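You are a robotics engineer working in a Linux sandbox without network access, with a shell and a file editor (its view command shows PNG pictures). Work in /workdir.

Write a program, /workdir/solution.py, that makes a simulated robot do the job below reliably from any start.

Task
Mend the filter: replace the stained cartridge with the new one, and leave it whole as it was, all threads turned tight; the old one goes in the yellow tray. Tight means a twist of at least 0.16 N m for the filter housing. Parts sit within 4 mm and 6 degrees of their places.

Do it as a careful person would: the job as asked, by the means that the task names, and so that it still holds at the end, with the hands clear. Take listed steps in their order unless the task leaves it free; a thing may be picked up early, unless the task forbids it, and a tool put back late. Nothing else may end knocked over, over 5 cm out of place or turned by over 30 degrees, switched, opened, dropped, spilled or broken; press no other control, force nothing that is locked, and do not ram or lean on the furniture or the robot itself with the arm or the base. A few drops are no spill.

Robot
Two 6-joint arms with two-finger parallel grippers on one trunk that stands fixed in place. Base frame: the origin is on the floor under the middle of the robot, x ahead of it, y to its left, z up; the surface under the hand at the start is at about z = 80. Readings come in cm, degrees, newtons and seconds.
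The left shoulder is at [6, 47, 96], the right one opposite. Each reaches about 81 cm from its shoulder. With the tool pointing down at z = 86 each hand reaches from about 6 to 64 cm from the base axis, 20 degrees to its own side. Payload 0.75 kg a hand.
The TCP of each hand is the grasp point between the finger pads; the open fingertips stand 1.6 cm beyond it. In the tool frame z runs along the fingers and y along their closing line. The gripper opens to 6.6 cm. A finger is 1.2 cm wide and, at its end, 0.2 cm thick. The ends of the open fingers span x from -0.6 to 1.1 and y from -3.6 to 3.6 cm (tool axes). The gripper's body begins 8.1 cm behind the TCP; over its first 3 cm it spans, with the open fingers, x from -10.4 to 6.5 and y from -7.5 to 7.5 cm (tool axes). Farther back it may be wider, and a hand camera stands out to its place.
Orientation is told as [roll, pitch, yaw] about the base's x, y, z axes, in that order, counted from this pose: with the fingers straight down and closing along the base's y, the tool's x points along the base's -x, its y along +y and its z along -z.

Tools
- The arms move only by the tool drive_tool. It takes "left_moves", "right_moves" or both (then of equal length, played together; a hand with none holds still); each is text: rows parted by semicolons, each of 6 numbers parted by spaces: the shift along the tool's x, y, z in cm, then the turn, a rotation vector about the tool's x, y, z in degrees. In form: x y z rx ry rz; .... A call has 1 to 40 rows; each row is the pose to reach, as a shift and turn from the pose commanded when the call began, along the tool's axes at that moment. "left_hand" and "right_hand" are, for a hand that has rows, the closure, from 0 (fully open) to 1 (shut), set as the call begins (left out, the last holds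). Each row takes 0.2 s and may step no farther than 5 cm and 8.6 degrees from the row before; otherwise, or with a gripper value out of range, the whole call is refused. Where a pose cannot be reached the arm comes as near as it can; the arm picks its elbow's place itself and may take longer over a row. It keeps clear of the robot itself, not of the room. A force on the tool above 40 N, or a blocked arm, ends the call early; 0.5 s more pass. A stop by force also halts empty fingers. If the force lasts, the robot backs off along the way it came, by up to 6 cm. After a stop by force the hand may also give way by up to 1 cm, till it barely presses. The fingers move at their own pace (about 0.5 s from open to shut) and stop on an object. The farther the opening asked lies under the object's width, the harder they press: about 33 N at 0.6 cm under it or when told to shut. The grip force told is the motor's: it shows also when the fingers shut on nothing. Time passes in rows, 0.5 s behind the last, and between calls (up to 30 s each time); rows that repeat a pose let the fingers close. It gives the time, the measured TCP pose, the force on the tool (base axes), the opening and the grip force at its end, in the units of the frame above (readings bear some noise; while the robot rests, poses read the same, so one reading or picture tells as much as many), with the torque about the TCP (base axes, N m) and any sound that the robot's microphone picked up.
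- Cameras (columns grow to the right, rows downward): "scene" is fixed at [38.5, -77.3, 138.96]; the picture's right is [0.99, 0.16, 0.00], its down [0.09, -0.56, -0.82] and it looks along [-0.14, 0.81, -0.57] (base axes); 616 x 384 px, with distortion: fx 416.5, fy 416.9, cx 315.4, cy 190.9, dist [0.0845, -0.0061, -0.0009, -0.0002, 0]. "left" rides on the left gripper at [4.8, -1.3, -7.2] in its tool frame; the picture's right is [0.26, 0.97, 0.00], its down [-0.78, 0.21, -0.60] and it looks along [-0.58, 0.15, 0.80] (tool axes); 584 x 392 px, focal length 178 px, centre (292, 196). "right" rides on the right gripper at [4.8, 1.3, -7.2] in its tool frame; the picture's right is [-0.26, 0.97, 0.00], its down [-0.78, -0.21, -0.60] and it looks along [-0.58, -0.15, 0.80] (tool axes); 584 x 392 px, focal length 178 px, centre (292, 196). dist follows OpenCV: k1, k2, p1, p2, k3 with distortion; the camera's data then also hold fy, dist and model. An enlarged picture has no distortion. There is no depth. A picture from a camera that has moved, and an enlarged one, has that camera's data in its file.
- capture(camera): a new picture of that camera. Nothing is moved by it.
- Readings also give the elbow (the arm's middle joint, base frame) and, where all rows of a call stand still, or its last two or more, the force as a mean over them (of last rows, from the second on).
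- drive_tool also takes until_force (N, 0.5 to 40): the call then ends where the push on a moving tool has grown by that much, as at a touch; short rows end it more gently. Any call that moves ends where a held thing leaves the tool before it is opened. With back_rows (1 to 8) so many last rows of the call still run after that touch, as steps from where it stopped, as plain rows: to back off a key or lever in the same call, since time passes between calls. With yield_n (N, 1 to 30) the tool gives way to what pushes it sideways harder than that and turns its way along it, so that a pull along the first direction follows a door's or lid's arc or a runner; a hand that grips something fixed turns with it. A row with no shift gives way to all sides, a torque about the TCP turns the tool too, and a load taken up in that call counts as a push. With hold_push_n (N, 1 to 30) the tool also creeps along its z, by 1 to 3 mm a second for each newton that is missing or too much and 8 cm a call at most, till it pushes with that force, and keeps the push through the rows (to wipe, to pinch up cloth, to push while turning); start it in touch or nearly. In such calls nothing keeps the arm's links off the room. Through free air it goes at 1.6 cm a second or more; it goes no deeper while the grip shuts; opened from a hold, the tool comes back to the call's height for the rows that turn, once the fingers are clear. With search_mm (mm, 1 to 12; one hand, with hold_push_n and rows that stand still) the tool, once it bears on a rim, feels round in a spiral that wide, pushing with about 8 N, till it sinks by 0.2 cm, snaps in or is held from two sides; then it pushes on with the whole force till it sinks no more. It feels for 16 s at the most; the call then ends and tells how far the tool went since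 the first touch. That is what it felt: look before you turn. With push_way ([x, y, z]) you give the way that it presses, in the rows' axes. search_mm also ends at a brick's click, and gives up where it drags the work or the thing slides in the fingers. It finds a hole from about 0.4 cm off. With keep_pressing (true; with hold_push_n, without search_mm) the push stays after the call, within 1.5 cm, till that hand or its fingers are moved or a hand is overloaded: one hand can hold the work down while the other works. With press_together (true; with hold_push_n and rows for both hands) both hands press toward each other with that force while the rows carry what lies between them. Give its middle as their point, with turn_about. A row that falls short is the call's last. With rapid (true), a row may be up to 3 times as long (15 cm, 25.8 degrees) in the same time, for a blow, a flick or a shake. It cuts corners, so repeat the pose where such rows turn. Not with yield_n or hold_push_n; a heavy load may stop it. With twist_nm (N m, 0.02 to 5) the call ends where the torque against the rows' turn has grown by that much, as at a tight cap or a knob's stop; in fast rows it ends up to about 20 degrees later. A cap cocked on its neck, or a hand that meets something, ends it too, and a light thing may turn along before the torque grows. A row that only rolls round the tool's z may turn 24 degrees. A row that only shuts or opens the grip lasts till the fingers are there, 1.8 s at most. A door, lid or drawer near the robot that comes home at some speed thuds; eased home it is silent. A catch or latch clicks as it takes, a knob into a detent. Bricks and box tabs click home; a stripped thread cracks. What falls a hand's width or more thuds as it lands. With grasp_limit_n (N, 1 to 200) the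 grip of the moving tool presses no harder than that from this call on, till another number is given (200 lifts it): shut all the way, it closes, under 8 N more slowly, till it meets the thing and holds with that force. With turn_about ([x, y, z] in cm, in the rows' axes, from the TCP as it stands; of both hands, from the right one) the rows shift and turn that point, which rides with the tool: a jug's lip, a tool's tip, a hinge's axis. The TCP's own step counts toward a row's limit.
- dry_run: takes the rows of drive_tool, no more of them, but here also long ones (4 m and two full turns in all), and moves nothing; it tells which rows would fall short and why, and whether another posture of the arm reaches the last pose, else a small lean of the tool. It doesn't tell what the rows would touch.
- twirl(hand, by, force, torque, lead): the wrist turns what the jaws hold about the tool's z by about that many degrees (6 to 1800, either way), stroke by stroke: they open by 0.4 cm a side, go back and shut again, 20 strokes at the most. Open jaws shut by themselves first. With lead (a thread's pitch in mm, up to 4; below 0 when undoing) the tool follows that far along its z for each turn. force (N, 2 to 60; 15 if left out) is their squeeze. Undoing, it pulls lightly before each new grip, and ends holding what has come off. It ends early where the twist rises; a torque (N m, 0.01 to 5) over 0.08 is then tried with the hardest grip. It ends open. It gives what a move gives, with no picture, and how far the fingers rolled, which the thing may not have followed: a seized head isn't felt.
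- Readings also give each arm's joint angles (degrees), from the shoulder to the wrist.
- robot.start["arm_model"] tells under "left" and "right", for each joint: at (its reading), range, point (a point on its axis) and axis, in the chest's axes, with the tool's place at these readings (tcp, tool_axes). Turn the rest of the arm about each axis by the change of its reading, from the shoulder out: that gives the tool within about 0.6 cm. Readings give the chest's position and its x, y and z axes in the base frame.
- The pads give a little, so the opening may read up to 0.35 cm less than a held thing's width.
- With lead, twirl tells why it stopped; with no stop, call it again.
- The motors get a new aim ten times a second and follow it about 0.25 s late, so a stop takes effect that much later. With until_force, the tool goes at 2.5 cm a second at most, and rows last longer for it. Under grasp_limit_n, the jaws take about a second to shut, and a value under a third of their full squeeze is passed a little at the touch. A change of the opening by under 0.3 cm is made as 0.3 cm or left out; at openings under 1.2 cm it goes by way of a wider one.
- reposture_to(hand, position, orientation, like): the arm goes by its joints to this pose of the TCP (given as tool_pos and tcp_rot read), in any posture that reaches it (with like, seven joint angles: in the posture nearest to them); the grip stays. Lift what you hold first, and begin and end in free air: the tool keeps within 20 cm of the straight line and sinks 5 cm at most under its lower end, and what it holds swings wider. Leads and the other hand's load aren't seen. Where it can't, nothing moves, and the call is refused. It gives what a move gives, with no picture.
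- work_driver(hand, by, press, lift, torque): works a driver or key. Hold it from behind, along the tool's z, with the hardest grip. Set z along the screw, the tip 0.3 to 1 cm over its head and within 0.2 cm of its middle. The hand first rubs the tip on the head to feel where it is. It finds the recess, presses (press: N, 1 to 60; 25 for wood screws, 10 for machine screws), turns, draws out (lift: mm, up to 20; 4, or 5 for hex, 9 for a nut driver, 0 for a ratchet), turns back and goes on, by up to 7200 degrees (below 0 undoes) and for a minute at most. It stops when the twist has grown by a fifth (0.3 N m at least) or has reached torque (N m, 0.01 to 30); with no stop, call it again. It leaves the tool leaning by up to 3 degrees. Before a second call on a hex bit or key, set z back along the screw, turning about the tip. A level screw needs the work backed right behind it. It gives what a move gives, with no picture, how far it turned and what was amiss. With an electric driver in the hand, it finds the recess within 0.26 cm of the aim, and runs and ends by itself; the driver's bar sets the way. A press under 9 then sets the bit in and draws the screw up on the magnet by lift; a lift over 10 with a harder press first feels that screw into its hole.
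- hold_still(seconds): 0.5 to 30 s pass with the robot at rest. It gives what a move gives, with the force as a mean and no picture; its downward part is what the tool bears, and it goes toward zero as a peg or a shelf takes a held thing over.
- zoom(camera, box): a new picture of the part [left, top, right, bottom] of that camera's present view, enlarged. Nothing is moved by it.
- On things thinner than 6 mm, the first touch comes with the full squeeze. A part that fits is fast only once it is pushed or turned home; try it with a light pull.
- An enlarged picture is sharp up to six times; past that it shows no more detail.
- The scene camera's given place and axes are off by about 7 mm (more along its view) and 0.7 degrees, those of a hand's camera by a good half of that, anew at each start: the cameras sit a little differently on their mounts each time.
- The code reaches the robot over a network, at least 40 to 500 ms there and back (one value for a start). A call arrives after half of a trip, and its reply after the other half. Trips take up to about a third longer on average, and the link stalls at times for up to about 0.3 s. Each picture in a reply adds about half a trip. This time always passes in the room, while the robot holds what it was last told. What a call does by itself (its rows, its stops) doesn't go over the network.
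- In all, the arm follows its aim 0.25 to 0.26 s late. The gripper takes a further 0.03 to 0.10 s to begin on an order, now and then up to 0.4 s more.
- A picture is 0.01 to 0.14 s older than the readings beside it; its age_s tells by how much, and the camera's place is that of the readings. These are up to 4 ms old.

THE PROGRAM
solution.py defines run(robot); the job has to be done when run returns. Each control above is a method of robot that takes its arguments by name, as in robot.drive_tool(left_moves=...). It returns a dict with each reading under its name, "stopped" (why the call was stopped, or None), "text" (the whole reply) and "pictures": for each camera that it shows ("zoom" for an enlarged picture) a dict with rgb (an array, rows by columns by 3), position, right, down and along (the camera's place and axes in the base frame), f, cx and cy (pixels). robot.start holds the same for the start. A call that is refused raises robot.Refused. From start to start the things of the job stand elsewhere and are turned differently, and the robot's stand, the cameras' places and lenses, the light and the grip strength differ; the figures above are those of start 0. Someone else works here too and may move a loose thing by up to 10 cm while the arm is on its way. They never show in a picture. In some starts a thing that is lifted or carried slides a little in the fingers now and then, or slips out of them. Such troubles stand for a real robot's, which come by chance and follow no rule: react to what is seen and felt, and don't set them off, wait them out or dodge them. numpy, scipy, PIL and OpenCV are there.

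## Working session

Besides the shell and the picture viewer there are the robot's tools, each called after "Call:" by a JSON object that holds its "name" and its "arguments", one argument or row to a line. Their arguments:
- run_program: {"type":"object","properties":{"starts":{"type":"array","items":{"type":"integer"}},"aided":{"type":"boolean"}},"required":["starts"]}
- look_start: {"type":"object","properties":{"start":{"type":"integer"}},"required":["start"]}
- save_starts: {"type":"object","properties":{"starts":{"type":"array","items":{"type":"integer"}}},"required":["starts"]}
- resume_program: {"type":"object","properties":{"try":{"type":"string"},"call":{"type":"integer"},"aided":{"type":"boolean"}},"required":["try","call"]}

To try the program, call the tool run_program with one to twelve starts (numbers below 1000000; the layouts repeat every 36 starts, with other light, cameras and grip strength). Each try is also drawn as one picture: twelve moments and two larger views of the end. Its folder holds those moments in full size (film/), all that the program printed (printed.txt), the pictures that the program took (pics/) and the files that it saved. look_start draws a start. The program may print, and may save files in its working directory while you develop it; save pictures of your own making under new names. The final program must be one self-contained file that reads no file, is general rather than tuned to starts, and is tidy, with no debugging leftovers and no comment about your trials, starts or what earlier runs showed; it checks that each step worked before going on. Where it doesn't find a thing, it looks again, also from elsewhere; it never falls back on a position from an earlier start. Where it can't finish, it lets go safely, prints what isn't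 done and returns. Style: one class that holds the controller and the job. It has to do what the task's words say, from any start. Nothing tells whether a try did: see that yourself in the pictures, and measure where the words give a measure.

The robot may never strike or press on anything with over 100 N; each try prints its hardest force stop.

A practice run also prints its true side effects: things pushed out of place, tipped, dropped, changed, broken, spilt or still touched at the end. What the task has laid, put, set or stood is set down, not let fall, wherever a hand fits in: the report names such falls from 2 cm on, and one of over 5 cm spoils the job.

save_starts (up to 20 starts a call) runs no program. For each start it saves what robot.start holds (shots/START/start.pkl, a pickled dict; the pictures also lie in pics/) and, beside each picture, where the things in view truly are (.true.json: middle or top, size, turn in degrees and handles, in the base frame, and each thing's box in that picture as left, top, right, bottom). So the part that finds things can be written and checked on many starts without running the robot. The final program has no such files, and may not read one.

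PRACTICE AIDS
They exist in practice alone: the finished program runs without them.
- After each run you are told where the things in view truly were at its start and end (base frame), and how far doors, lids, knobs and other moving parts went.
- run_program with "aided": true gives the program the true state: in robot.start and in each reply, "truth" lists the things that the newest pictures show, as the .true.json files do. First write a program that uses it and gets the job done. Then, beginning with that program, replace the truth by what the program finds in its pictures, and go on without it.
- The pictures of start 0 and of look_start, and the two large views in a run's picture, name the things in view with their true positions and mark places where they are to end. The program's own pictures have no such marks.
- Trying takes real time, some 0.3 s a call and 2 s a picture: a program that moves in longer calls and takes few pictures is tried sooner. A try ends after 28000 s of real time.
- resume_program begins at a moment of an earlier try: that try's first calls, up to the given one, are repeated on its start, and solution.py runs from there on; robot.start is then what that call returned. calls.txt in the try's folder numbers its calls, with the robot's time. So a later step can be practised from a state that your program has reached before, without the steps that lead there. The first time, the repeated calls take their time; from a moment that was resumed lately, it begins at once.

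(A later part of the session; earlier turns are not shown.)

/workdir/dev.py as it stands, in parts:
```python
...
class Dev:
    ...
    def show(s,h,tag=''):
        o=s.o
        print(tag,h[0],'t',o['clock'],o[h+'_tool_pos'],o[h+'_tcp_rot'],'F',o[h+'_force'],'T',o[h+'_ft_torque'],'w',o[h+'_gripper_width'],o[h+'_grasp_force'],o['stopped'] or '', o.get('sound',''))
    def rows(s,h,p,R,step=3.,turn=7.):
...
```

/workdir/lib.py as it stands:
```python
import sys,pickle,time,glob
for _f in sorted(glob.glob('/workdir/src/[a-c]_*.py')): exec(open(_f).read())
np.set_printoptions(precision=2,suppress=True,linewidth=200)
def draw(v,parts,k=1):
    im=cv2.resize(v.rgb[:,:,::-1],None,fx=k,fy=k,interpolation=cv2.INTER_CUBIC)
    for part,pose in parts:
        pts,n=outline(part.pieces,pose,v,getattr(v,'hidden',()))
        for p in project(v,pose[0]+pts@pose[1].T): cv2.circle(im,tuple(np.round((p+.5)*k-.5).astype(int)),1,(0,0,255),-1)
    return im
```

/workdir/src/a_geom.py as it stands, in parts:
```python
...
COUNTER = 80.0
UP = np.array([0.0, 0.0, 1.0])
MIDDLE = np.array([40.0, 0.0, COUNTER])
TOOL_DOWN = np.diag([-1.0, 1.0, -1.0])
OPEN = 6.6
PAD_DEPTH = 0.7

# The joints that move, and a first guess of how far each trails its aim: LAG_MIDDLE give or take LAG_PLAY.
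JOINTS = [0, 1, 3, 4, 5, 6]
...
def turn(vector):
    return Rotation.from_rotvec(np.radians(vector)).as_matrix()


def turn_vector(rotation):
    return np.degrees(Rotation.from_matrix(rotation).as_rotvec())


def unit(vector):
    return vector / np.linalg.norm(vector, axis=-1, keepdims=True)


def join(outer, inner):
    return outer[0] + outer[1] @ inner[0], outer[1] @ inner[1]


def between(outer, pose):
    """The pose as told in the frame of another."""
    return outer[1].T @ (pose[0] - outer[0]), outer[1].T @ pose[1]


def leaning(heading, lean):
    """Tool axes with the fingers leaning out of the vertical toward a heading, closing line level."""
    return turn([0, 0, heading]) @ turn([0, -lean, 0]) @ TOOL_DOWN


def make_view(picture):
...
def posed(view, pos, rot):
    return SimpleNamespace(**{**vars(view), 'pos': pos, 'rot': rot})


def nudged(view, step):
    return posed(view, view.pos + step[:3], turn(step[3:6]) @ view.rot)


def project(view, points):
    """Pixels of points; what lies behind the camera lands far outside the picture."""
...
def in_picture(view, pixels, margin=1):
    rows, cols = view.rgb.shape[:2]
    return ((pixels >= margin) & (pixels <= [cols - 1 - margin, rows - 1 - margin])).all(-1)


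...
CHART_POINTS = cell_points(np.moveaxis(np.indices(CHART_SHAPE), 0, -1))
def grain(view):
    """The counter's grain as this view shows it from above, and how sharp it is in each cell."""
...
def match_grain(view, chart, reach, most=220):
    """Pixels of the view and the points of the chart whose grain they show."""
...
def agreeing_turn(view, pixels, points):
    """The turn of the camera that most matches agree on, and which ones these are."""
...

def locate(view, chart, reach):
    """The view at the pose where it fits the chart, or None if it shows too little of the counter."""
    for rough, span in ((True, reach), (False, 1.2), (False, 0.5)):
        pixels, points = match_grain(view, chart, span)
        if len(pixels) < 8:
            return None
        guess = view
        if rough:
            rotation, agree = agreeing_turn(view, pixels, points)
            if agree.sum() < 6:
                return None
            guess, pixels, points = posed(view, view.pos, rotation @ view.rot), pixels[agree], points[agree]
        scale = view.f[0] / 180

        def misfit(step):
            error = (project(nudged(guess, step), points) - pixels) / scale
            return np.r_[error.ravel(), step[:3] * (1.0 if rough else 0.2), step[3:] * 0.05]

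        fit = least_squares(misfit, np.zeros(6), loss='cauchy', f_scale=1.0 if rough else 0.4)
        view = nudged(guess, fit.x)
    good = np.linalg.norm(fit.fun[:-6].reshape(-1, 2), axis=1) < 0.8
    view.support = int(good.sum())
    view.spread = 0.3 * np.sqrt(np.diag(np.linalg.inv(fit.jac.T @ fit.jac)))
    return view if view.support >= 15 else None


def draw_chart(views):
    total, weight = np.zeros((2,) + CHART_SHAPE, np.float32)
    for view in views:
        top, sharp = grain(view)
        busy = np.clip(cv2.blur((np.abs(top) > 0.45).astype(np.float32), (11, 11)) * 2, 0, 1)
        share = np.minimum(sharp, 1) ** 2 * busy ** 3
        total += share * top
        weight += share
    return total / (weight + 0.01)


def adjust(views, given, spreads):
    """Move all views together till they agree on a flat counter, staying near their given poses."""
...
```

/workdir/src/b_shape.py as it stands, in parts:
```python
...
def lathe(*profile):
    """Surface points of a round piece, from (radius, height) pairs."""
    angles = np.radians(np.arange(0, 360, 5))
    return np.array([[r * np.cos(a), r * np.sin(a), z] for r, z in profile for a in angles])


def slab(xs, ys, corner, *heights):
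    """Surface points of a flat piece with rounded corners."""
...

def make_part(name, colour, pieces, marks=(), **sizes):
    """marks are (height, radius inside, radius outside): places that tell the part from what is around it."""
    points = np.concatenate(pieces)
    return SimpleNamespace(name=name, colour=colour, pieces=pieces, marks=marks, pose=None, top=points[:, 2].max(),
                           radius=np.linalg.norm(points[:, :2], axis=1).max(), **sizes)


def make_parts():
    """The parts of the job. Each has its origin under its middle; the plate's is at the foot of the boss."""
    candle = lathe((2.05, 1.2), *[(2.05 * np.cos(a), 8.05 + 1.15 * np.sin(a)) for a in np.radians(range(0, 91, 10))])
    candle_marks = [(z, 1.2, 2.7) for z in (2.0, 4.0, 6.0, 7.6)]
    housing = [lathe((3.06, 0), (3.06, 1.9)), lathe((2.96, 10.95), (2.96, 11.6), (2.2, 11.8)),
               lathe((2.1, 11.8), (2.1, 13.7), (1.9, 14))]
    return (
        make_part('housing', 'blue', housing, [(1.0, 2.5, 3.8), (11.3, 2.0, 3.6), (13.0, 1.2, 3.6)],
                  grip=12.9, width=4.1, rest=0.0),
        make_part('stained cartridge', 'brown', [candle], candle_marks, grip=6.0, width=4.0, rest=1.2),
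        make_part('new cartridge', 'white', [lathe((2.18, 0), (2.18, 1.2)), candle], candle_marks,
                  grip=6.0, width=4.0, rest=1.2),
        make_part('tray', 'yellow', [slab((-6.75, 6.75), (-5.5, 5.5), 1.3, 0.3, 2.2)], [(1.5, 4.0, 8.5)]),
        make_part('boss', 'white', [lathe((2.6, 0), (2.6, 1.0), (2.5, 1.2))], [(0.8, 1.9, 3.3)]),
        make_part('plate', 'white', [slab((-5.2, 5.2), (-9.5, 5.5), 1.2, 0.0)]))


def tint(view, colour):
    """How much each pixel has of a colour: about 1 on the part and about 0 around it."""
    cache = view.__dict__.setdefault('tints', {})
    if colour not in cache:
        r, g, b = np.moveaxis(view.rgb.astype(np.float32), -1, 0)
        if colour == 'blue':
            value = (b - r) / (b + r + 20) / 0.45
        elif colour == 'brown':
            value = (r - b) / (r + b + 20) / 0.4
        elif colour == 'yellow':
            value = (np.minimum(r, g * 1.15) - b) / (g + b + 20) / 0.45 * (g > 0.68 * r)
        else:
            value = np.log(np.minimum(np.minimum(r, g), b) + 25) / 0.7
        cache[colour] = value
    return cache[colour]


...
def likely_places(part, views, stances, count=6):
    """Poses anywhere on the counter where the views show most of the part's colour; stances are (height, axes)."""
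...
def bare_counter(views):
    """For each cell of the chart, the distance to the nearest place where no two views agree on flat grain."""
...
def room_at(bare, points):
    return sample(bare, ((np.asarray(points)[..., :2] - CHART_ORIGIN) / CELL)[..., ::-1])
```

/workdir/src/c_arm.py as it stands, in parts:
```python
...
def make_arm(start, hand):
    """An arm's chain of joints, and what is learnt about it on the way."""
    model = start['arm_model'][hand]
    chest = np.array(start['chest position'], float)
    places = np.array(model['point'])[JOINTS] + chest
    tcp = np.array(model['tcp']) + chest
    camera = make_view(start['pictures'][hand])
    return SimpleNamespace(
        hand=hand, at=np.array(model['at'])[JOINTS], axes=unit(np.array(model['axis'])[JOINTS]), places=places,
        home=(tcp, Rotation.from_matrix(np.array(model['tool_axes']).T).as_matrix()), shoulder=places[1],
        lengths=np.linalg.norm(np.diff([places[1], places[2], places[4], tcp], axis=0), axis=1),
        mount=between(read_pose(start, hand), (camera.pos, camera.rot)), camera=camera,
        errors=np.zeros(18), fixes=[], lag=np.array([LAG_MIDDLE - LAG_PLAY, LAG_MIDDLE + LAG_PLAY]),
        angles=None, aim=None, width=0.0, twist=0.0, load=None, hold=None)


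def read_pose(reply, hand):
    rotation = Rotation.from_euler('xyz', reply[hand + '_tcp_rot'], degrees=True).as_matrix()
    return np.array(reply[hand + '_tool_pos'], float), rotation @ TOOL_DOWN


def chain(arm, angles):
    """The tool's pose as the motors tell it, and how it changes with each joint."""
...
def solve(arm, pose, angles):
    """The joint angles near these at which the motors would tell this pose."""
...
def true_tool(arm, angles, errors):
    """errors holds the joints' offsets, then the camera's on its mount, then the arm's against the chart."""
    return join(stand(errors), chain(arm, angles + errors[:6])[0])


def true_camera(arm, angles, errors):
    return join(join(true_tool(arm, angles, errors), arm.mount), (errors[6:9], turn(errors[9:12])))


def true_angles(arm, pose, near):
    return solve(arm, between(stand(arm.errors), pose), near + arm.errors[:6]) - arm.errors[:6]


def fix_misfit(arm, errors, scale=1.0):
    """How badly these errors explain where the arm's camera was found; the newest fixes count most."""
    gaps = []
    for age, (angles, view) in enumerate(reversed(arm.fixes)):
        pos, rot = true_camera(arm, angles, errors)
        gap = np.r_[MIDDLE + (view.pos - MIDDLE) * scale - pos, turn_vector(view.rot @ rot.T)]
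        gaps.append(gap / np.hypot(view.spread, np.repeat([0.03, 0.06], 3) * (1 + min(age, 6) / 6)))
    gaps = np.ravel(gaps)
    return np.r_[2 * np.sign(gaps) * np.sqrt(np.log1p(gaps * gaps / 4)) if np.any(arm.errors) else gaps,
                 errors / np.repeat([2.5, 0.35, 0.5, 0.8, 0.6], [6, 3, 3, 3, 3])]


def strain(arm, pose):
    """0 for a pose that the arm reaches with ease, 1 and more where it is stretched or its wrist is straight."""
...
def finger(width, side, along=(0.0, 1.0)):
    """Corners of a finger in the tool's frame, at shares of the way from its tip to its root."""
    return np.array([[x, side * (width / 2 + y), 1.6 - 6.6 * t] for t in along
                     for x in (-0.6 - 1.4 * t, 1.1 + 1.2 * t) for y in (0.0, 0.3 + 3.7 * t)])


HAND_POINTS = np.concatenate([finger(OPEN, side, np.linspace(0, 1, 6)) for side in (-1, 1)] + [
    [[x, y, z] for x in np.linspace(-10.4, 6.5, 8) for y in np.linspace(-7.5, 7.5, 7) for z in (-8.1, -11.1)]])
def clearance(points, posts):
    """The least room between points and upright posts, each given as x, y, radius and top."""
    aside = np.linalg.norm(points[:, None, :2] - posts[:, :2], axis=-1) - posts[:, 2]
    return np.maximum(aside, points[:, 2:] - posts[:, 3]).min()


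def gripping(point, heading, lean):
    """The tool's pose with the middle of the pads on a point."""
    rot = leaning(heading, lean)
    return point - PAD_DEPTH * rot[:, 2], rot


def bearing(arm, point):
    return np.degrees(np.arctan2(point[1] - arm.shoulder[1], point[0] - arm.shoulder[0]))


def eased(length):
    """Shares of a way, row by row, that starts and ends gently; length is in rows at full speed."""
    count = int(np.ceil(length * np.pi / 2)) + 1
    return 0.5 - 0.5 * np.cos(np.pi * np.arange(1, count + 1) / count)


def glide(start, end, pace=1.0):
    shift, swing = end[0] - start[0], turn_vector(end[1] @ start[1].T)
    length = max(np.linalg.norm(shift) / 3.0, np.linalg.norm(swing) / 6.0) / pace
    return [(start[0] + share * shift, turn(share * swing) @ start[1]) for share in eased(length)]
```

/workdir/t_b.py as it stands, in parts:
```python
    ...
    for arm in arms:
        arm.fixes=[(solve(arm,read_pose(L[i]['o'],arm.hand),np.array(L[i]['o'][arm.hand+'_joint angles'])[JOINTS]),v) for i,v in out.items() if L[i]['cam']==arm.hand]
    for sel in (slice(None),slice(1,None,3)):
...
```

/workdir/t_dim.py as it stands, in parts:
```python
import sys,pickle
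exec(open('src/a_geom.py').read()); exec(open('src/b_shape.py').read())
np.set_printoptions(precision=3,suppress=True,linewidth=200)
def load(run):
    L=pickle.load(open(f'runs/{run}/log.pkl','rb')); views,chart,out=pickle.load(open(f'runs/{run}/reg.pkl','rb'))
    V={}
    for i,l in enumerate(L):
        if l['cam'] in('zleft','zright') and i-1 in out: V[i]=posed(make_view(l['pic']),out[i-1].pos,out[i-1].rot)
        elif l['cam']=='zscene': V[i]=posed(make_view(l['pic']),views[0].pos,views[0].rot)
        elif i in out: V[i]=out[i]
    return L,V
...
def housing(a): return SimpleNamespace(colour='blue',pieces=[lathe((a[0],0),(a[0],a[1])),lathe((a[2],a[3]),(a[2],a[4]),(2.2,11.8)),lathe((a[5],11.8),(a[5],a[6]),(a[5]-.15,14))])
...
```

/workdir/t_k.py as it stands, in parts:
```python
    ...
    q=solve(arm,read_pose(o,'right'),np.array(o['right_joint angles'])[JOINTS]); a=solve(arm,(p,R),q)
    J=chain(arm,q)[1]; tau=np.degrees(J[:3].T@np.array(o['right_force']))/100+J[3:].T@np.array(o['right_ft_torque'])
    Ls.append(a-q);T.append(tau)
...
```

View /workdir/pics/s2.png

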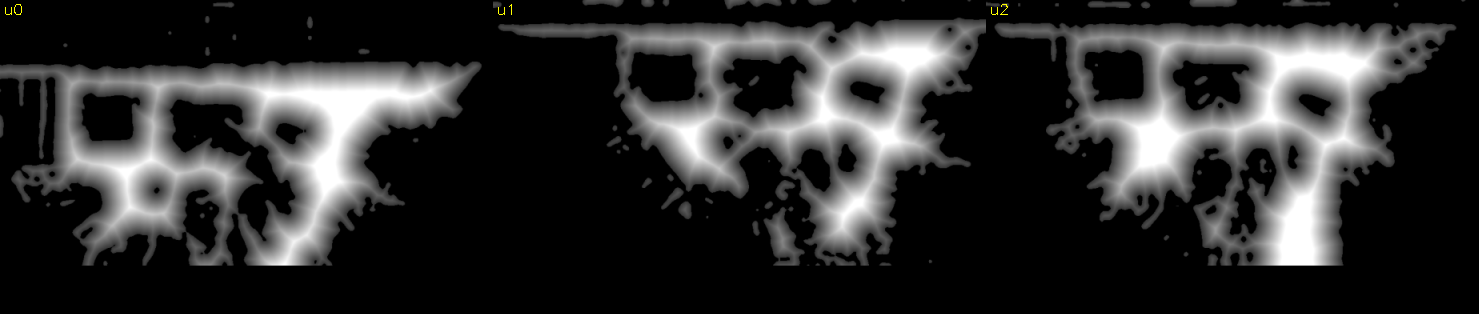

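```bash
cd /workdir && python3 - <<'EOF'
s=open('src/a_geom.py').read()
old=s[s.index('def locate('):s.index('def draw_chart')]
new='''def locate(view, chart, lost):
    """The view at the pose where it fits the chart, or None if it shows too little of the counter."""
    for span in ((5.0, 1.2, 0.5) if lost else (1.0, 0.5)):
        pixels, points = match_grain(view, chart, span)
        if len(pixels) < 8:
            return None
        guess, rough = view, span > 2
        if rough:
            rotation, agree = agreeing_turn(view, pixels, points)
            if agree.sum() < 6:
                return None
            guess, pixels, points = posed(view, view.pos, rotation @ view.rot), pixels[agree], points[agree]
        trust = np.repeat([1.0, 0.05] if rough else [0.2, 0.05] if lost else [2.0, 1.0], 3)

        def misfit(step):
            return np.r_[(project(nudged(guess, step), points) - pixels).ravel(), step * trust]

        fit = least_squares(misfit, np.zeros(6), loss='cauchy', f_scale=1.0 if rough else 0.4)
        view = nudged(guess, fit.x)
    view.spread = 0.3 * np.sqrt(np.diag(np.linalg.inv(fit.jac.T @ fit.jac)))
    good = np.linalg.norm(fit.fun[:-6].reshape(-1, 2), axis=1) < 0.8
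    return view if good.sum() >= max(15, len(good) / 3) else None


'''
s=s.replace(old,new)
s=s.replace('''OPEN = 6.6
PAD_DEPTH = 0.7
''','''UPRIGHT = np.eye(3)
OPEN = 6.6
PAD_DEPTH = 0.7

# The filter: heights above the counter, its thread, and the spout in the plate's frame.
PLATE_TOP = COUNTER + 3.0
SPIGOT_TOP = COUNTER + 5.8
TRAY_FLOOR = COUNTER + 0.4
THREAD_PITCH = 0.3
THREAD_LENGTH = 0.6
SPOUT = np.array([[3.0, -7.5, 11.1], [3.5, -10.0, 11.1], [4.0, -12.5, 11.1]])
CARRY_HEIGHT = COUNTER + 15.3
TRAVEL_HEIGHT = COUNTER + 21.0
''')
open('src/a_geom.py','w').write(s)
EOF
cat > src/d_job.py <<'EOF'


# ---------------------------------------------------------------- the job

class FilterMender:
    """Works with one hand at a time while the other one watches.

    The arms' readings are off by degrees, so every picture is first placed on a chart of the counter's grain.
    That tells where the cameras, the hands and the parts truly are; all poses here are in the chart's frame."""

    def __init__(self, robot):
        self.robot = robot
        self.arms = [make_arm(robot.start, hand) for hand in ('left', 'right')]
        self.scene = make_view(robot.start['pictures']['scene'])
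        self.housing, self.old, self.new, self.tray, self.boss, self.plate = make_parts()
        self.chart = self.bare = self.parking = None
        self.note(robot.start)
        for arm in self.arms:
            arm.aim = arm.angles

    def run(self):
        steps = [('find the filter, the new cartridge and the tray', self.survey),
                 ('unscrew the housing', self.unscrew),
                 ('set the housing aside', lambda: self.transfer(self.housing, self.parking_place)),
                 ('put the stained cartridge in the tray', lambda: self.transfer(self.old, self.tray_place)),
                 ('fit the new cartridge', lambda: self.transfer(self.new, self.cartridge_seat)),
                 ('put the housing back', lambda: self.transfer(self.housing, self.housing_seat)),
                 ('screw the housing tight', self.screw_tight)]
        try:
            while steps:
                steps[0][1]()
                steps.pop(0)
            print('The filter is mended.')
        except (LookupError, InterruptedError, RuntimeError, self.robot.Refused) as trouble:
            print(f'Stopped: {trouble}. Not done: ' + '; '.join(name for name, _ in steps) + '.')
        for arm in self.arms:
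            try:
                self.let_go(arm)
                self.watch(arm, self.seat() if self.plate.pose else MIDDLE)
            except (InterruptedError, self.robot.Refused) as trouble:
                print(f'The {arm.hand} hand could not withdraw: {trouble}.')

    # ------------------------------------------------------------ moving

    def note(self, reply):
        for arm in self.arms:
            pose = read_pose(reply, arm.hand)
            arm.angles = solve(arm, pose, np.array(reply[arm.hand + '_joint angles'], float)[JOINTS])
            arm.width = reply[arm.hand + '_gripper_width']
            arm.twist = reply[arm.hand + '_ft_torque'] @ pose[1][:, 2]

    def tool(self, arm):
        return true_tool(arm, arm.angles, arm.errors)

    def send(self, arm, aims, **options):
        """Aim the joints at these angles, one row each; rows that would be too long are split."""
        rows = []
        for before, after in zip([arm.aim] + aims, aims):
            shift, swing = between(chain(arm, before)[0], chain(arm, after)[0])
            count = int(max(np.linalg.norm(shift) / 4.5, np.linalg.norm(turn_vector(swing)) / 7.5)) + 1
            rows += list(np.linspace(before, after, count + 1)[1:])
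        while rows:
            batch, rows, origin = rows[:22], rows[22:], chain(arm, arm.aim)[0]
            steps = [between(origin, chain(arm, aim)[0]) for aim in batch]
            text = '; '.join(' '.join(f'{value:.4f}' for value in (*shift, *turn_vector(swing))) for shift, swing in steps)
            reply = self.robot.drive_tool(**{arm.hand + '_moves': text}, **options)
            self.note(reply)
            arm.aim = arm.angles if reply['stopped'] else batch[-1]
            if reply['stopped']:
                raise InterruptedError(reply['stopped'])

    def drive(self, arm, poses, free=False, **options):
        """Lead the hand through true poses, each joint aimed ahead by its lag. In free air the lags are learnt."""
        angles, lead, aims, last_way = arm.angles, arm.aim - arm.angles, [], np.zeros(6)
        for pose in poses:
            after = true_angles(arm, pose, angles)
            way = np.clip((after - angles) / 0.04, -1, 1)
            lead = lead + np.abs(way) * (np.where(way > 0, arm.lag[1], arm.lag[0]) - lead)
            last_way += np.abs(way) * (np.sign(way) - last_way)
            aims.append(after + lead)
            angles = after
        self.send(arm, aims, **options)
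        if free:
            lag = np.clip(arm.aim - arm.angles, -2, 2)
            arm.lag = np.where([last_way < -0.9, last_way > 0.9], lag, arm.lag)

    def go(self, arm, pose, within=0.06, pace=1.0):
        """Glide to a pose through free air and close in on it."""
        self.drive(arm, glide(self.tool(arm), pose, pace), free=True)
        for _ in range(6):
            shift, swing = between(pose, self.tool(arm))
            if max(np.linalg.norm(shift), np.linalg.norm(turn_vector(swing)) / 5) < within:
                return
            self.drive(arm, [pose, pose], free=True)
        if np.linalg.norm(shift) > max(1.0, 2 * within):
            raise InterruptedError(f'the {arm.hand} hand does not get where it should')

    def travel(self, arm, pose, within=0.2):
        """Go to a pose, over the top of things if it is not straight above or below."""
        here = self.tool(arm)
        if np.linalg.norm((pose[0] - here[0])[:2]) > 2.0:
            for pos, rot in (here, pose):
                height = CARRY_HEIGHT - (rot @ arm.hold[0])[2] if arm.load else TRAVEL_HEIGHT
                if pos[2] < height - 0.7:
                    self.go(arm, (np.r_[pos[:2], height], rot), within=0.6)
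        self.go(arm, pose, within)

    def sink(self, arm, depth, press):
        """Lower the hand in short steps, at most by depth, till something holds it up by press. Gives how far it sank."""
        pos, rot = self.tool(arm)
        for drop in np.linspace(0, depth + press, int((depth + press) / 0.4) + 2)[1:]:
            self.drive(arm, [(pos - (drop - 0.15) * UP, rot), (pos - drop * UP, rot)])
            sunk = pos[2] - self.tool(arm)[0][2]
            if drop - sunk > press:
                break
        return sunk

    def relax(self, arm):
        """Aim the joints at where they are, so that the hand presses on nothing."""
        self.send(arm, [arm.angles + arm.lag.mean(0)] * 2)

    def jaws(self, arm, closure):
        self.send(arm, [arm.aim], **{arm.hand + '_hand': closure})

    def grip(self, arm, part):
        self.jaws(arm, 1.0)
        if abs(arm.width - part.width) > 0.45:
            raise InterruptedError(f'the fingers did not close on the {part.name}')

    def let_go(self, arm):
        """Set down what the hand still holds where it came from, open the fingers and rise clear."""
        if arm.load and arm.width > arm.load.width / 2:
            foot = arm.load.pose[0]
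            self.travel(arm, self.holding(arm, np.r_[foot[:2], max(foot[2] + 1, self.held(arm)[0][2])]))
            self.sink(arm, self.held(arm)[0][2] - COUNTER, 0.4)
            self.relax(arm)
        arm.load = None
        if arm.width < OPEN - 0.3:
            self.jaws(arm, 0.0)
        pos, rot = self.tool(arm)
        if pos[2] < TRAVEL_HEIGHT - 1:
            heading, lean = heading_and_lean(rot)
            point = np.r_[(pos + PAD_DEPTH * rot[:, 2])[:2], TRAVEL_HEIGHT]
            poses = [gripping(point, heading, lean + more) for more in (0, 10, 20)]
            self.go(arm, min(poses, key=lambda pose: max(strain(arm, pose), 1)), within=0.6)

    def watch(self, arm, *sites):
        """Stand back from the nearest of the sites, with the camera on it."""
        site = min(sites, key=lambda point: np.linalg.norm(point[:2] - arm.shoulder[:2]))
        way = site[:2] - arm.shoulder[:2]
        pose = gripping(np.r_[site[:2] - 20 * unit(way), TRAVEL_HEIGHT], bearing(arm, site), 35)
        if np.linalg.norm(pose[0] - self.tool(arm)[0]) > 3:
            self.let_go(arm)
            self.travel(arm, pose, within=1.0)

    def other(self, arm):
        return self.arms[arm is self.arms[0]]

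    # ------------------------------------------------------------ seeing

    def capture(self, arm):
        """A hand's picture at the pose where the arm's model puts it."""
        view = make_view(self.robot.capture(camera=arm.hand)['pictures'][arm.hand])
        return posed(view, *true_camera(arm, arm.angles, arm.errors))

    def fix(self, arm):
        """A hand's picture at its true pose, which also refines the arm's model."""
        guess = self.capture(arm)
        view = locate(guess, self.chart, lost=not arm.fixes) or locate(guess, self.chart, lost=True)
        if view is not None:
            arm.fixes = [fix for fix in arm.fixes if np.abs(fix[0] - arm.angles).max() > 1] + [(arm.angles, view)]
            self.calibrate(arm)
        arm.camera, arm.camera_at = view or guess, arm.angles
        return arm.camera

    def calibrate(self, arm):
        arm.errors = least_squares(lambda errors: fix_misfit(arm, errors), arm.errors, max_nfev=8).x

    def zoom(self, name, camera, site, radius):
        """An enlarged picture of a site, or None if the camera does not face it."""
        centre = project(camera, site)
        if not in_picture(camera, centre):
            return None
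        half = radius * camera.f[0] / ((site - camera.pos) @ camera.rot[:, 2])
        size = camera.rgb.shape[1::-1]
        box = np.r_[np.maximum(centre - half, 0), np.minimum(centre + half, size)]
        picture = self.robot.zoom(camera=name, box=[int(edge) for edge in box])['pictures']['zoom']
        return posed(make_view(picture), camera.pos, camera.rot)

    def look(self, site=None, radius=10.0):
        """A view from each camera: of a site, or of the whole workplace."""
        views = [self.zoom('scene', self.scene, *((MIDDLE, 36.0) if site is None else (site, radius)))]
        for arm in self.arms:
            wide = site is None or np.linalg.norm(site - true_camera(arm, arm.angles, arm.errors)[0]) < 2 * radius
            if wide or np.abs(arm.angles - arm.camera_at).max() > 0.1:
                self.fix(arm)
            views.append(arm.camera if wide else self.zoom(arm.hand, arm.camera, site, radius))
        return [self.mask_fingers(view) for view in views if view is not None]

    def mask_fingers(self, view):
        fingers = [pos + finger(arm.width, side) @ rot.T
                   for arm in self.arms for pos, rot in [self.tool(arm)] for side in (-1, 1)]
        view.hidden = [corners for corners in fingers if ((corners - view.pos) @ view.rot[:, 2]).min() > 0.5]
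        return view

    def measure(self, part, guesses, views, freedom, reach=0.8):
        """The pose near one of the guesses that the views bear out best, or None if they bear out none."""
        fits = [fit_part(part, guess, views, freedom, reach) for guess in guesses]
        fits = [(sum(shares), pose) for pose, shares in fits if sum(sorted(shares)[-2:]) > 0.8]
        return max(fits, key=lambda fit: fit[0])[1] if fits else None

    def search(self, part, views):
        """A part's pose anywhere in the views, or None."""
        levels = [COUNTER] if part is self.tray else [PLATE_TOP] if part is self.boss else [COUNTER, PLATE_TOP + part.rest]
        guesses = likely_places(part, views, [(level, UPRIGHT) for level in levels])
        if part is self.tray:
            guesses = [(pos, turn([0, 0, yaw])) for pos, _ in guesses[:3] for yaw in (0, 45, 90, 135)]
        return self.measure(part, guesses, views, part.freedom, 1.5)

    def find(self, part, views=None):
        """Bring a part's pose up to date: look where it was, then everywhere, then from elsewhere. Gives how far it was off."""
        before, pose = part.pose, None
        if before is not None:
            views = views or self.look(before[0] + before[1][:, 2] * part.top / 2, max(part.top, 2 * part.radius) / 2 + 3)
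            pose = self.measure(part, [before], views, part.freedom)
        elif views:
            pose = self.search(part, views)
        for aside in (None, 0, 18, -18):
            if pose is not None:
                break
            if aside is not None:
                for arm in self.arms:
                    if not arm.load:
                        self.let_go(arm)
                self.look_from_elsewhere(aside)
            pose = self.search(part, self.look())
        if pose is None:
            raise LookupError(f'the {part.name} is nowhere to be seen')
        part.pose = pose
        return np.inf if before is None else np.linalg.norm(pose[0] - before[0])

    def look_from_elsewhere(self, aside):
        site = (self.seat() if self.plate.pose else MIDDLE) + [0, aside, 0]
        busy = [self.tool(arm)[0] for arm in self.arms if arm.load]
        for arm in sorted(self.arms, key=lambda arm: -aside * arm.shoulder[1]):
            if not arm.load:
                self.watch(arm, site, *busy)

    def survey(self):
        """Chart the counter from several poses of both hands, learn the arms' errors and find the parts."""
        rounds = [((33, 27, 107), 35, 0), ((30, 22, 107), -105, 0), ((37, 24, 105), -50, 30), ((30, 22, 106), -35, 10)]
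        shots = []
        for number, (point, heading, lean) in enumerate(rounds):
            for arm, side in zip(self.arms, (1, -1)):
                self.travel(arm, gripping(np.array(point) * [1.0, side, 1.0], heading * side, lean), within=1.0)
            if number == 0:
                overview = self.zoom('scene', self.scene, MIDDLE, 32.0)
            shots += [(arm, arm.angles, self.mask_fingers(self.capture(arm))) for arm in self.arms]
        views, placed = [overview], []
        for _ in range(2):
            for shot in [shot for shot in shots if not any(shot is done for done in placed)]:
                view = locate(shot[2], draw_chart(views), lost=True)
                if view is not None:
                    views.append(view)
                    placed.append(shot)
        if any(sum(shot[0] is arm for shot in placed) < 2 for arm in self.arms):
            raise LookupError('the hands\' cameras do not find their place over the counter')
        for _ in range(2):
            views = adjust(views, [overview] + [shot[2] for shot in placed], [(0.7, 0.5)] + [(0.8, 4.0)] * len(placed))
        self.adopt(views, placed)
        self.find(self.housing, views)
        for _ in range(2):
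            # The housing's height gives the chart its scale.
            scale = (PLATE_TOP + 10 - COUNTER) / (self.housing.pose[0][2] + 10 - COUNTER)
            views = [posed(view, MIDDLE + (view.pos - MIDDLE) * scale, view.rot) for view in views]
            self.housing.pose = fit_part(self.housing, self.housing.pose, views, self.housing.freedom)[0]
        self.adopt(views, placed)
        self.bare = bare_counter(views)
        self.find(self.new, views)
        self.find(self.tray, views)
        foot = np.r_[self.housing.pose[0][:2], PLATE_TOP]
        yaw = min(range(0, 360, 5), key=lambda yaw: room_at(
            self.bare, foot + 0.9 * self.plate.pieces[0] @ turn([0, 0, yaw]).T).mean())
        self.plate.pose = fit_part(self.plate, (foot, turn([0, 0, yaw])), views, self.plate.freedom, 1.5)[0]

    def adopt(self, views, shots):
        """Take these views, the scene camera's first, as the truth that later pictures are placed by."""
        self.chart = draw_chart(views)
        self.scene = posed(self.scene, views[0].pos, views[0].rot)
        for arm in self.arms:
            arm.fixes = [(shot[1], view) for shot, view in zip(shots, views[1:]) if shot[0] is arm]
            self.calibrate(arm)
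            self.calibrate(arm)

    def seat(self):
        return self.plate.pose[0]

    def move_seat(self, part):
        """The base is loose, so its place follows from whatever was last seen on it."""
        self.plate.pose = np.r_[part.pose[0][:2], PLATE_TOP], self.plate.pose[1]

    # ------------------------------------------------------------ planning

    def posts(self, without):
        """What stands in a hand's way, as upright posts."""
        spout = [[*point[:2], 1.0, point[2]] for point in self.seat() + SPOUT @ self.plate.pose[1].T]
        parts = [part for part in (self.housing, self.old, self.new) if part is not without and part.pose]
        return np.array(spout + [[*part.pose[0][:2], part.radius, part.pose[0][2] + part.top] for part in parts
                                 if np.linalg.norm(part.pose[0][:2] - self.seat()[:2]) > 1])

    def approach(self, arm, part, foot, lean):
        """The cost and the heading of the best way to hold a part at a place and at carrying height above it."""
        posts, ways = self.posts(part), []
        for aside in (0, 15, -15, 30, -30, 50, -50, 70, -70):
            heading = bearing(arm, foot) + aside
            low, high = (gripping(np.r_[foot[:2], height + part.grip], heading, lean) for height in (foot[2], CARRY_HEIGHT))
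            effort = max(strain(arm, low), strain(arm, high))
            room = clearance(low[0] + HAND_POINTS @ low[1].T, posts)
            cost = 15 * effort ** 2 + 1000 * max(0, effort - 1) + 10 * max(0, 3 - room) ** 2 + abs(aside) / 10
            ways.append((cost, heading))
        return min(ways)

    def choose(self, part, goal):
        """The arm and the lean of its fingers that suit both ends of a part's way."""
        ways = [(lean + sum(self.approach(arm, part, foot, lean)[0] for foot in (part.pose[0], goal(arm, None))), k, lean)
                for k, arm in enumerate(self.arms) for lean in range(0, 61, 5)]
        cost, k, lean = min(ways)
        if cost > 400:
            raise RuntimeError(f'the {part.name} cannot be reached')
        return self.arms[k], lean

    def parking_place(self, arm, views):
        """A bare spot of the counter near the filter, on the arm's side and out of everything's way."""
        cells = CHART_POINTS[::4, ::4].reshape(-1, 3)

        def distance(point):
            return np.linalg.norm(cells[:, :2] - point[:2], axis=1)

        sight = unit(arm.shoulder - self.seat())
        cost = (0.15 * distance(self.seat()) + 0.15 * distance(arm.shoulder) + 0.1 * cells[:, 0]
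                + 1.5 * np.maximum(0, 6.5 - room_at(self.bare, cells)) ** 2
                + sum(np.maximum(0, keep - distance(point)) ** 2 for point, keep in (
                    (self.seat(), 14), (self.new.pose[0], 13), (self.tray.pose[0], 13), (self.seat() + 13 * sight, 7),
                    (self.seat() + self.plate.pose[1] @ SPOUT[-1], 10))))
        return cells[np.argmin(cost)]

    def tray_place(self, arm, views):
        if views:
            self.find(self.tray, views)
        return np.r_[self.tray.pose[0][:2], TRAY_FLOOR]

    def cartridge_seat(self, arm, views):
        if views:
            self.boss.pose = self.seat(), UPRIGHT
            self.find(self.boss, views)
            self.move_seat(self.boss)
        return self.seat() + self.new.rest * UP

    def housing_seat(self, arm, views):
        if views:
            self.find(self.new, views)
            self.move_seat(self.new)
        return self.seat() + THREAD_LENGTH * UP

    # ------------------------------------------------------------ carrying parts

    def held(self, arm):
        return join(self.tool(arm), arm.hold)

    def holding(self, arm, foot, heading=None):
        """The tool's pose that stands the held part upright on a point."""
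        rot = self.tool(arm)[1]
        if heading is not None:
            rot = leaning(heading, arm.lean)
        rot = turn(np.degrees(np.cross(rot @ arm.hold[1][:, 2], UP))) @ rot
        return foot - rot @ arm.hold[0], rot

    def check_hold(self, arm, views):
        """See how the part sits in the fingers; it may have slid."""
        pos, rot = self.held(arm)
        guesses = [(pos - slide * rot[:, 2], rot) for slide in (0, 0.8, 1.6)]
        pose = self.measure(arm.load, guesses, views, [1, 1, 1, 6, 6, 0.01])
        if pose is None:
            raise InterruptedError(f'the {arm.load.name} is not seen in the fingers')
        arm.hold = between(self.tool(arm), pose)

    def hover(self, arm, part, heading, lean):
        """Stand above a part and look at it again. Tells whether it is still about where it was."""
        self.travel(arm, gripping(part.pose[0] + (part.top + 3.2) * UP, heading, lean))
        return self.find(part) < 1.0

    def pick(self, arm, part, lean):
        heading = self.approach(arm, part, part.pose[0], lean)[1]
        if not self.hover(arm, part, heading, lean):
            return False
        foot = part.pose[0]
        self.go(arm, gripping(foot + (part.top + 2) * UP, heading, lean), within=0.15)
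        self.go(arm, gripping(foot + part.grip * UP, heading, lean), pace=0.5)
        self.grip(arm, part)
        self.relax(arm)
        pos, rot = self.tool(arm)
        shift, swing = between((pos, rot), part.pose)
        arm.load, arm.hold, arm.lean = part, (shift, swing), lean
        for rise in np.arange(1.0, CARRY_HEIGHT - foot[2] + 2, 2.0) if foot[2] > PLATE_TOP - 1 else [1.0]:
            self.drive(arm, glide(self.tool(arm), (pos + min(rise, CARRY_HEIGHT - foot[2]) * UP, rot), 0.4), free=rise > 2)
        return True

    def put(self, arm, part, goal):
        """Carry the held part to its goal, looking at both again above it, and set it down."""
        for _ in range(4):
            foot = goal(arm, None)
            heading = self.approach(arm, part, foot, arm.lean)[1]
            self.travel(arm, self.holding(arm, np.r_[foot[:2], CARRY_HEIGHT], heading))
            views = self.look(np.r_[foot[:2], (foot[2] + CARRY_HEIGHT + part.top) / 2], 15.0)
            self.check_hold(arm, views)
            if np.linalg.norm(goal(arm, views) - foot) < 1.5:
                break
        foot = goal(arm, None)
        gap = SPIGOT_TOP + 0.6 - foot[2] if part is self.new else 1.2
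        self.go(arm, self.holding(arm, np.r_[foot[:2], CARRY_HEIGHT - 0.7], heading), within=0.1)
        for height in np.linspace(CARRY_HEIGHT - 0.7, foot[2] + gap, 5)[1:]:
            self.go(arm, self.holding(arm, np.r_[foot[:2], height], heading), within=0.15, pace=0.5)
        self.check_hold(arm, self.look(foot + (gap + part.top / 2) * UP, part.top / 2 + 3))
        self.go(arm, self.holding(arm, foot + gap * UP, heading), within=0.04)
        self.sink(arm, gap, 0.9 if part is self.new else 0.4)
        self.relax(arm)
        part.pose, arm.load = self.held(arm), None
        part.pose = part.pose[0], UPRIGHT
        self.jaws(arm, 0.0)
        self.go(arm, gripping(foot + (part.top + 3.2) * UP, heading, arm.lean), within=0.5, pace=0.6)
        self.find(part)
        return np.linalg.norm(part.pose[0] - foot) < (0.4 if foot[2] > PLATE_TOP else 2.0)

    def transfer(self, part, goal):
        """Take a part to its goal; goal(arm, views) gives the place of its foot, anew if it is given views."""
        for _ in range(6):
            arm, lean = self.choose(part, goal)
            self.watch(self.other(arm), part.pose[0], goal(arm, None))
            try:
                if self.pick(arm, part, lean) and self.put(arm, part, goal):
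                    return
            except InterruptedError:
                self.let_go(arm)
                self.find(part)
        raise RuntimeError(f'the {part.name} does not get to its place')

    # ------------------------------------------------------------ the thread

    def take_knob(self):
        """Bring the open fingers round the housing's knob. Gives the arm, its lean and how far it turns to each side."""
        for _ in range(4):
            foot = self.housing.pose[0]
            arm = min(self.arms, key=lambda arm: np.linalg.norm(foot - arm.shoulder))
            knob, heading = foot + self.housing.grip * UP, bearing(arm, foot)
            stances = [(lean, sweep) for lean in range(0, 46, 3) for sweep in (80, 60, 45, 30)
                       if strain(arm, gripping(knob + THREAD_LENGTH * UP, heading + sweep, lean)) < 1]
            if not stances:
                raise RuntimeError('the housing cannot be reached')
            lean, sweep = min(stances, key=lambda stance: stance[0] + 600 / stance[1])
            steep = next(lean + more for more in range(0, 90, 5)
                         if strain(arm, gripping(knob + 5 * UP, heading, lean + more)) < 0.9)
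            self.watch(self.other(arm), foot)
            if self.hover(arm, self.housing, heading, steep):
                self.move_seat(self.housing)
                knob = self.housing.pose[0] + self.housing.grip * UP
                self.go(arm, gripping(knob + 0.3 * UP, heading, steep), within=0.2, pace=0.5)
                return arm, lean, sweep
        raise RuntimeError('the housing does not stay in its place')

    def swing(self, arm, lean, start, end, pace, lift=(0, 0), **options):
        """Turn the hand about the housing's axis, between two headings counted from the arm's bearing."""
        knob = self.housing.pose[0] + self.housing.grip * UP
        self.drive(arm, [gripping(knob + np.interp(share, (0, 1), lift) * UP, bearing(arm, knob) + start + share * (end - start), lean)
                         for share in eased(abs(end - start) / pace)], **options)

    def regrip(self, arm, lean, start):
        """With open fingers, go back to where a stroke starts, see where the housing is now and grip its knob."""
        heading = bearing(arm, self.seat())
        self.swing(arm, lean, heading_and_lean(self.tool(arm)[1], heading)[0] - heading, start, 7, (0.2, 0.2), free=True)
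        self.find(self.housing)
        self.move_seat(self.housing)
        self.go(arm, gripping(self.housing.pose[0] + self.housing.grip * UP, heading + start, lean))
        self.grip(arm, self.housing)

    def unscrew(self):
        arm, lean, sweep = self.take_knob()
        turned = 0
        while turned < 360 * THREAD_LENGTH / THREAD_PITCH + 60 or self.housing.pose[0][2] < PLATE_TOP + 0.7 * THREAD_LENGTH:
            if turned > 1800:
                raise RuntimeError('the housing does not come loose')
            self.regrip(arm, lean, -sweep)
            self.swing(arm, lean, -sweep, sweep, 5)
            self.jaws(arm, 0.0)
            turned += 2 * sweep
        self.old.pose = self.seat() + self.old.rest * UP, UPRIGHT
        self.swing(arm, lean, sweep, 0, 7, (0.3, 0.3), free=True)

    def screw_tight(self):
        pass


def run(robot):
    FilterMender(robot).run()
EOF
python3 - <<'EOF'
s=open('/workdir/src/c_arm.py').read()
s=s.replace('''def bearing(''','''def heading_and_lean(rot, near=0.0):
    heading = np.degrees(np.arctan2(-rot[0, 1], rot[1, 1]))
    return near + (heading - near + 180) % 360 - 180, np.degrees(np.arctan2(-rot[2, 0], -rot[2, 2]))


def bearing(''')
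s=s.replace("angles=None, aim=None, width=0.0, twist=0.0, load=None, hold=None)","camera_at=np.zeros(6), angles=None, aim=None, width=OPEN, twist=0.0, load=None, hold=None, lean=0.0)")
s=s.replace("def fix_misfit(arm, errors, scale=1.0):","def fix_misfit(arm, errors):").replace("MIDDLE + (view.pos - MIDDLE) * scale - pos","view.pos - pos")
open('/workdir/src/c_arm.py','w').write(s)
s=open('/workdir/src/b_shape.py').read()
s=s.replace('''def make_part(name, colour, pieces, marks=(), **sizes):
    """marks are (height, radius inside, radius outside): places that tell the part from what is around it."""''','''def make_part(name, colour, pieces, marks, freedom, **sizes):
    """marks (height, radius inside, radius outside) tell the part from what is around it; freedom is as in fit_part."""''')
s=s.replace("marks=marks, pose=None, top","marks=marks, freedom=freedom, pose=None,\n                           top").replace(",\n                           radius=np",", radius=np")
i=s.index("    return (\n        make_part('housing'"); j=s.index('def tint')
s=s[:i]+'''    standing = [1.5, 1.5, 0.5, 0.01, 0.01, 0.01]
    return (
        make_part('housing', 'blue', housing, [(1.0, 2.5, 3.8), (11.3, 2.0, 3.6), (13.0, 1.2, 3.6)], standing,
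                  grip=12.9, width=4.1, rest=0.0),
        make_part('stained cartridge', 'brown', [candle], candle_marks, standing, grip=6.0, width=4.0, rest=1.2),
        make_part('new cartridge', 'white', [lathe((2.18, 0), (2.18, 1.2)), candle], candle_marks, standing,
                  grip=6.0, width=4.0, rest=1.2),
        make_part('tray', 'yellow', [slab((-6.75, 6.75), (-5.5, 5.5), 1.3, 0.3, 2.2)], [(1.5, 4.0, 8.5)],
                  [1.5, 1.5, 0.01, 0.01, 0.01, 20]),
        make_part('boss', 'white', [lathe((2.6, 0), (2.6, 1.0), (2.5, 1.2))], [(0.8, 1.9, 3.3)],
                  [1.5, 1.5, 0.01, 0.01, 0.01, 0.01]),
        make_part('plate', 'white', [slab((-5.2, 5.2), (-9.5, 5.5), 1.2, 0.0)], [], [0.01] * 5 + [20]))


'''+s[j:]
open('/workdir/src/b_shape.py','w').write(s)
EOF
python3 - <<'EOF'
exec(open('/workdir/lib.py').read())
for h,l in ((30,20),(-100,0),(170,45)): print(heading_and_lean(leaning(h,l)), leaning(h,l)[:,2], leaning(h,l)[:,0])
EOF
cat > dev_tail.py <<'EOF'


# ======== development logging (not part of the final file)
import pickle, time, traceback, sys, io
np.set_printoptions(precision=2, suppress=True, linewidth=220)
LOG = open('log.txt', 'w', buffering=1)
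NAMES = {'housing': 'filter housing', 'stained cartridge': 'stained cartridge', 'new cartridge': 'cartridge', 'tray': 'yellow tray'}


def log(*a):
    print(*a, file=LOG)


class Spy:
    def __init__(self, robot):
        self.r, self.start, self.Refused, self.n, self.truth, self.last = robot, robot.start, robot.Refused, 0, {}, robot.start
        self.take(robot.start)

    def take(self, o):
        for t in o.get('truth') or []:
            self.truth[t['name']] = t
        if 'clock' in o:
            self.last = o

    def __getattr__(self, name):
        def call(**k):
            self.n += 1
            o = getattr(self.r, name)(**k)
            self.take(o)
            if o.get('stopped'):
                log('  !! STOP', self.n, o['stopped'])
            for line in o['text'].split('\n'):
                if 'sound' in line or 'heard' in line or 'short' in line:
                    log('  !!', self.n, line[:200])
            return o
        return call


class Dev(FilterMender):
    looks = 0
    def tr(self, part):
        t = self.robot.truth.get(NAMES.get(part.name, 'water filter base'))
        return '' if not t else f"T {t['centre'][:2]} z{t['foot_top_z'][0]} yaw{t['yaw']} tilt{t['tilt']}"

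    def at(self):
        return f"[{self.robot.n} t{self.robot.last['clock']:.0f}]"

    def measure(self, part, guesses, views, freedom, reach=0.8):
        pose = super().measure(part, guesses, views, freedom, reach)
        fits = FITS[-len(guesses):] if guesses else []
        best = max(fits, key=lambda f: sum(f[1])) if fits else None
        Dev.looks += 1
        if best:
            log(self.at(), f'm{Dev.looks}', part.name, 'OK' if pose else 'NONE', best[0][0], 'ax', np.degrees(best[0][1][:2, 2]), np.round(best[1], 2), self.tr(part))
        if SAVE:
            vs = [{k: (cv2.imencode('.png', v)[1] if k == 'rgb' else v) for k, v in vars(w).items() if k != 'tints'} for w in views]
            pickle.dump((part.name, guesses, vs, freedom, reach, pose), open(f'm{Dev.looks}.pkl', 'wb'))
        return pose

    def fix(self, arm):
        g = true_camera(arm, arm.angles, arm.errors); n = arm.fixes[-1] if arm.fixes else None
        v = super().fix(arm)
        if arm.fixes[-1] is n: log(self.at(), '  fix', arm.hand, 'FAILED')
        else: log(self.at(), '  fix', arm.hand[0], v.pos - g[0], turn_vector(v.rot @ g[1].T), 'sp %.2f' % v.spread[:3].max())
        return v

    def go(self, arm, pose, within=0.06, pace=1.0):
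        n = self.robot.n
        super().go(arm, pose, within, pace)
        t = self.tool(arm); o = self.robot.last
        log(self.at(), '  go', arm.hand[0], pose[0], np.round(heading_and_lean(pose[1])), 'n', self.robot.n - n, 'err', t[0] - pose[0], '%.2f' % np.linalg.norm(turn_vector(t[1] @ pose[1].T)), 'F', o[arm.hand + '_force'])

    def drive(self, arm, poses, free=False, **options):
        super().drive(arm, poses, free, **options)
        if not free:
            t = self.tool(arm); o = self.robot.last
            log(self.at(), '    dr', arm.hand[0], poses[-1][0], 'err', t[0] - poses[-1][0], turn_vector(t[1] @ poses[-1][1].T), 'F', o[arm.hand + '_force'], 'T', o[arm.hand + '_ft_torque'], 'w', arm.width)

    def jaws(self, arm, closure):
        p = self.tool(arm)[0]
        super().jaws(arm, closure)
        log(self.at(), '  jaws', closure, arm.width, self.robot.last[arm.hand + '_grasp_force'], 'moved', self.tool(arm)[0] - p, 'F', self.robot.last[arm.hand + '_force'], 'T', self.robot.last[arm.hand + '_ft_torque'])

    def choose(self, part, goal):
        arm, lean = super().choose(part, goal)
        log(self.at(), '== choose', part.name, arm.hand, lean, goal(arm, None))
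        self.keep()
        return arm, lean

    def take_knob(self):
        self.keep()
        out = super().take_knob()
        log(self.at(), '== knob', out[0].hand, out[1:])
        return out

    def survey(self):
        super().survey()
        log('== plate yaw', turn_vector(self.plate.pose[1])[2].round(1), 'scene', self.scene.pos - self.robot.start['pictures']['scene']['position'])
        for a in self.arms: log('  ', a.hand, len(a.fixes), a.errors, 'cost', (fix_misfit(a, a.errors) ** 2).sum().round())
        cv2.imwrite('bare.png', np.clip(self.bare * 30 + (self.bare > 0) * 50, 0, 255).astype(np.uint8))

    def keep(self):
        if SAVE:
            pickle.dump({k: v for k, v in vars(self).items() if k != 'robot'}, open(f'state{self.robot.n}.pkl', 'wb'))


FITS, _fit = [], fit_part
def fit_part(*a, **k):
    FITS.append(_fit(*a, **k))
    return FITS[-1]


SAVE = True
def run(robot):
    job = Dev(Spy(robot))
    try:
        job.run()
    except Exception:
        log(traceback.format_exc()); print(traceback.format_exc()[-600:])
    log('cpu', time.process_time(), 'calls', job.robot.n, 'clock', job.robot.last['clock'])
EOF
cat > build.sh <<'EOF'
#!/bin/bash
cd /workdir
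if [ "$1" = final ]; then cat src/[a-z]_*.py > solution.py; else cat src/[a-z]_*.py dev_tail.py $2 > solution.py; fi
python3 -c "import ast;ast.parse(open('/workdir/solution.py').read())" && wc -l solution.py
EOF
chmod +x build.sh; ./build.sh
```

```text
(np.float64(30.0), np.float64(19.999999999999996)) [ 0.3   0.17 -0.94] [-0.81 -0.47 -0.34]
(np.float64(-100.0), np.float64(-0.0)) [ 0.  0. -1.] [0.17 0.98 0.  ]
(np.float64(170.0), np.float64(45.00000000000001)) [-0.7   0.12 -0.71] [ 0.7  -0.12 -0.71]
1174 solution.py
```

Call:
{"name": "run_program", "arguments": {
  "starts": [2],
  "aided": true
}}

```text
start 2: the program ran to its end; ended at 379 s after 272 calls; force stops 0; side effects: none; picture: runs/012_start2/film.png
truly, at the start (base frame, cm): cartridge middle [33.5, 29.4, 84.6], turned -17.0 degrees; filter housing middle [36.5, 10.0, 90.0], turned -90.0 degrees; stained cartridge middle [36.5, 10.0, 88.8], turned -90.0 degrees; scrap top [35.0, -12.5, 80.4], turned -88.0 degrees; yellow tray middle [35.0, -12.5, 81.1], turned -88.0 degrees; small rice bowl middle [43.2, 49.0, 82.8], turned -100.0 degrees; induction plate heat dial middle [56.4, 44.0, 83.7], turned to 210.0 degrees (shut 210.0, open 0.0); ginger root middle [53.5, 27.0, 81.1], turned -10.0 degrees; water filter base middle [36.5, 6.2, 87.0], turned -90.0 degrees; dial middle [55.0, 19.0, 84.8], turned to 0.0 degrees (shut 0.0, open 355.0); kitchen timer middle [55.0, 19.0, 81.7], turned -100.0 degrees; pepper mill's head middle [65.0, 15.0, 94.7], turned to 0.0 degrees (shut 0.0, open 360.0); mug middle [54.0, -21.0, 84.7], turned -120.0 degrees; pepper mill middle [65.0, 15.0, 86.1], turned -90.0 degrees; rice cooker heat dial middle [59.3, -3.8, 85.2], turned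 to 210.0 degrees (shut 210.0, open 0.0); small sauce bowl middle [54.5, 8.0, 82.5], turned -120.0 degrees
truly, at the end (base frame, cm): cartridge middle [33.5, 29.4, 84.6], turned -17.0 degrees; filter housing middle [35.4, 42.2, 87.0], turned 35.0 degrees; stained cartridge middle [35.1, -12.6, 85.0], turned -115.0 degrees; scrap top [35.0, -12.5, 80.4], turned -88.0 degrees; yellow tray middle [35.0, -12.5, 81.1], turned -88.0 degrees; water filter base middle [36.5, 6.2, 87.0], turned -90.0 degrees; mug middle [54.0, -21.0, 84.7], turned -120.0 degrees; rice cooker heat dial middle [59.3, -3.8, 85.2], turned to 210.0 degrees (shut 210.0, open 0.0); small sauce bowl middle [54.5, 8.0, 82.5], turned -120.0 degrees; striped tea towel middle [36.1, -39.7, 80.1], its own corners [[24.8, -26.2, 80.1], [24.4, -52.0, 80.1], [46.6, -52.7, 80.3], [47.1, -27.0, 80.1]], 100% lying open; rice cooker lid middle [72.3, -5.2, 101.5], turned -96.0 degrees; dial middle [55.0, 19.0, 84.8], turned to 0.0 degrees (shut 0.0, open 355.0); rice cooker middle [72.3, -5.2, 89.5], turned -96.0 degrees; kitchen timer middle [55.0, 19.0, 81.7], turned -100.0 degrees; kettle switch middle [59.7, -39.1, 83.8], turned to 0.0 degrees (shut 0.0, open 14.0); pepper mill's head middle [65.0, 15.0, 94.7], turned to 0.0 degrees (shut 0.0, open 360.0)
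truly, parts that move: induction plate heat dial turns from 210 (shut) to 0 (open) degrees: 210 at the start, 210 to 210 on the way, 210 at the end; dial turns from 0 (shut) to 355 (open) degrees: 0 at the start, 0 to 0 on the way, 0 at the end; pepper mill's head turns from 0 (shut) to 360 (open) degrees: 0 at the start, 0 to 0 on the way, 0 at the end; rice cooker heat dial turns from 210 (shut) to 0 (open) degrees: 210 at the start, 210 to 210 on the way, 210 at the end; kettle switch turns from 0 (shut) to 14 (open) degrees: 0 at the start, 0 to 0 on the way, 0 at the end; kettle lid turns from 0 (shut) to 82 (open) degrees: -0 at the start, -0 to -0 on the way, -0 at the end
Stopped: the right hand does not get where it should. Not done: fit the new cartridge; put the housing back; screw the housing tight.
The left hand could not withdraw: the left hand does not get where it should.
The right hand could not withdraw: the right hand does not get where it should.
```

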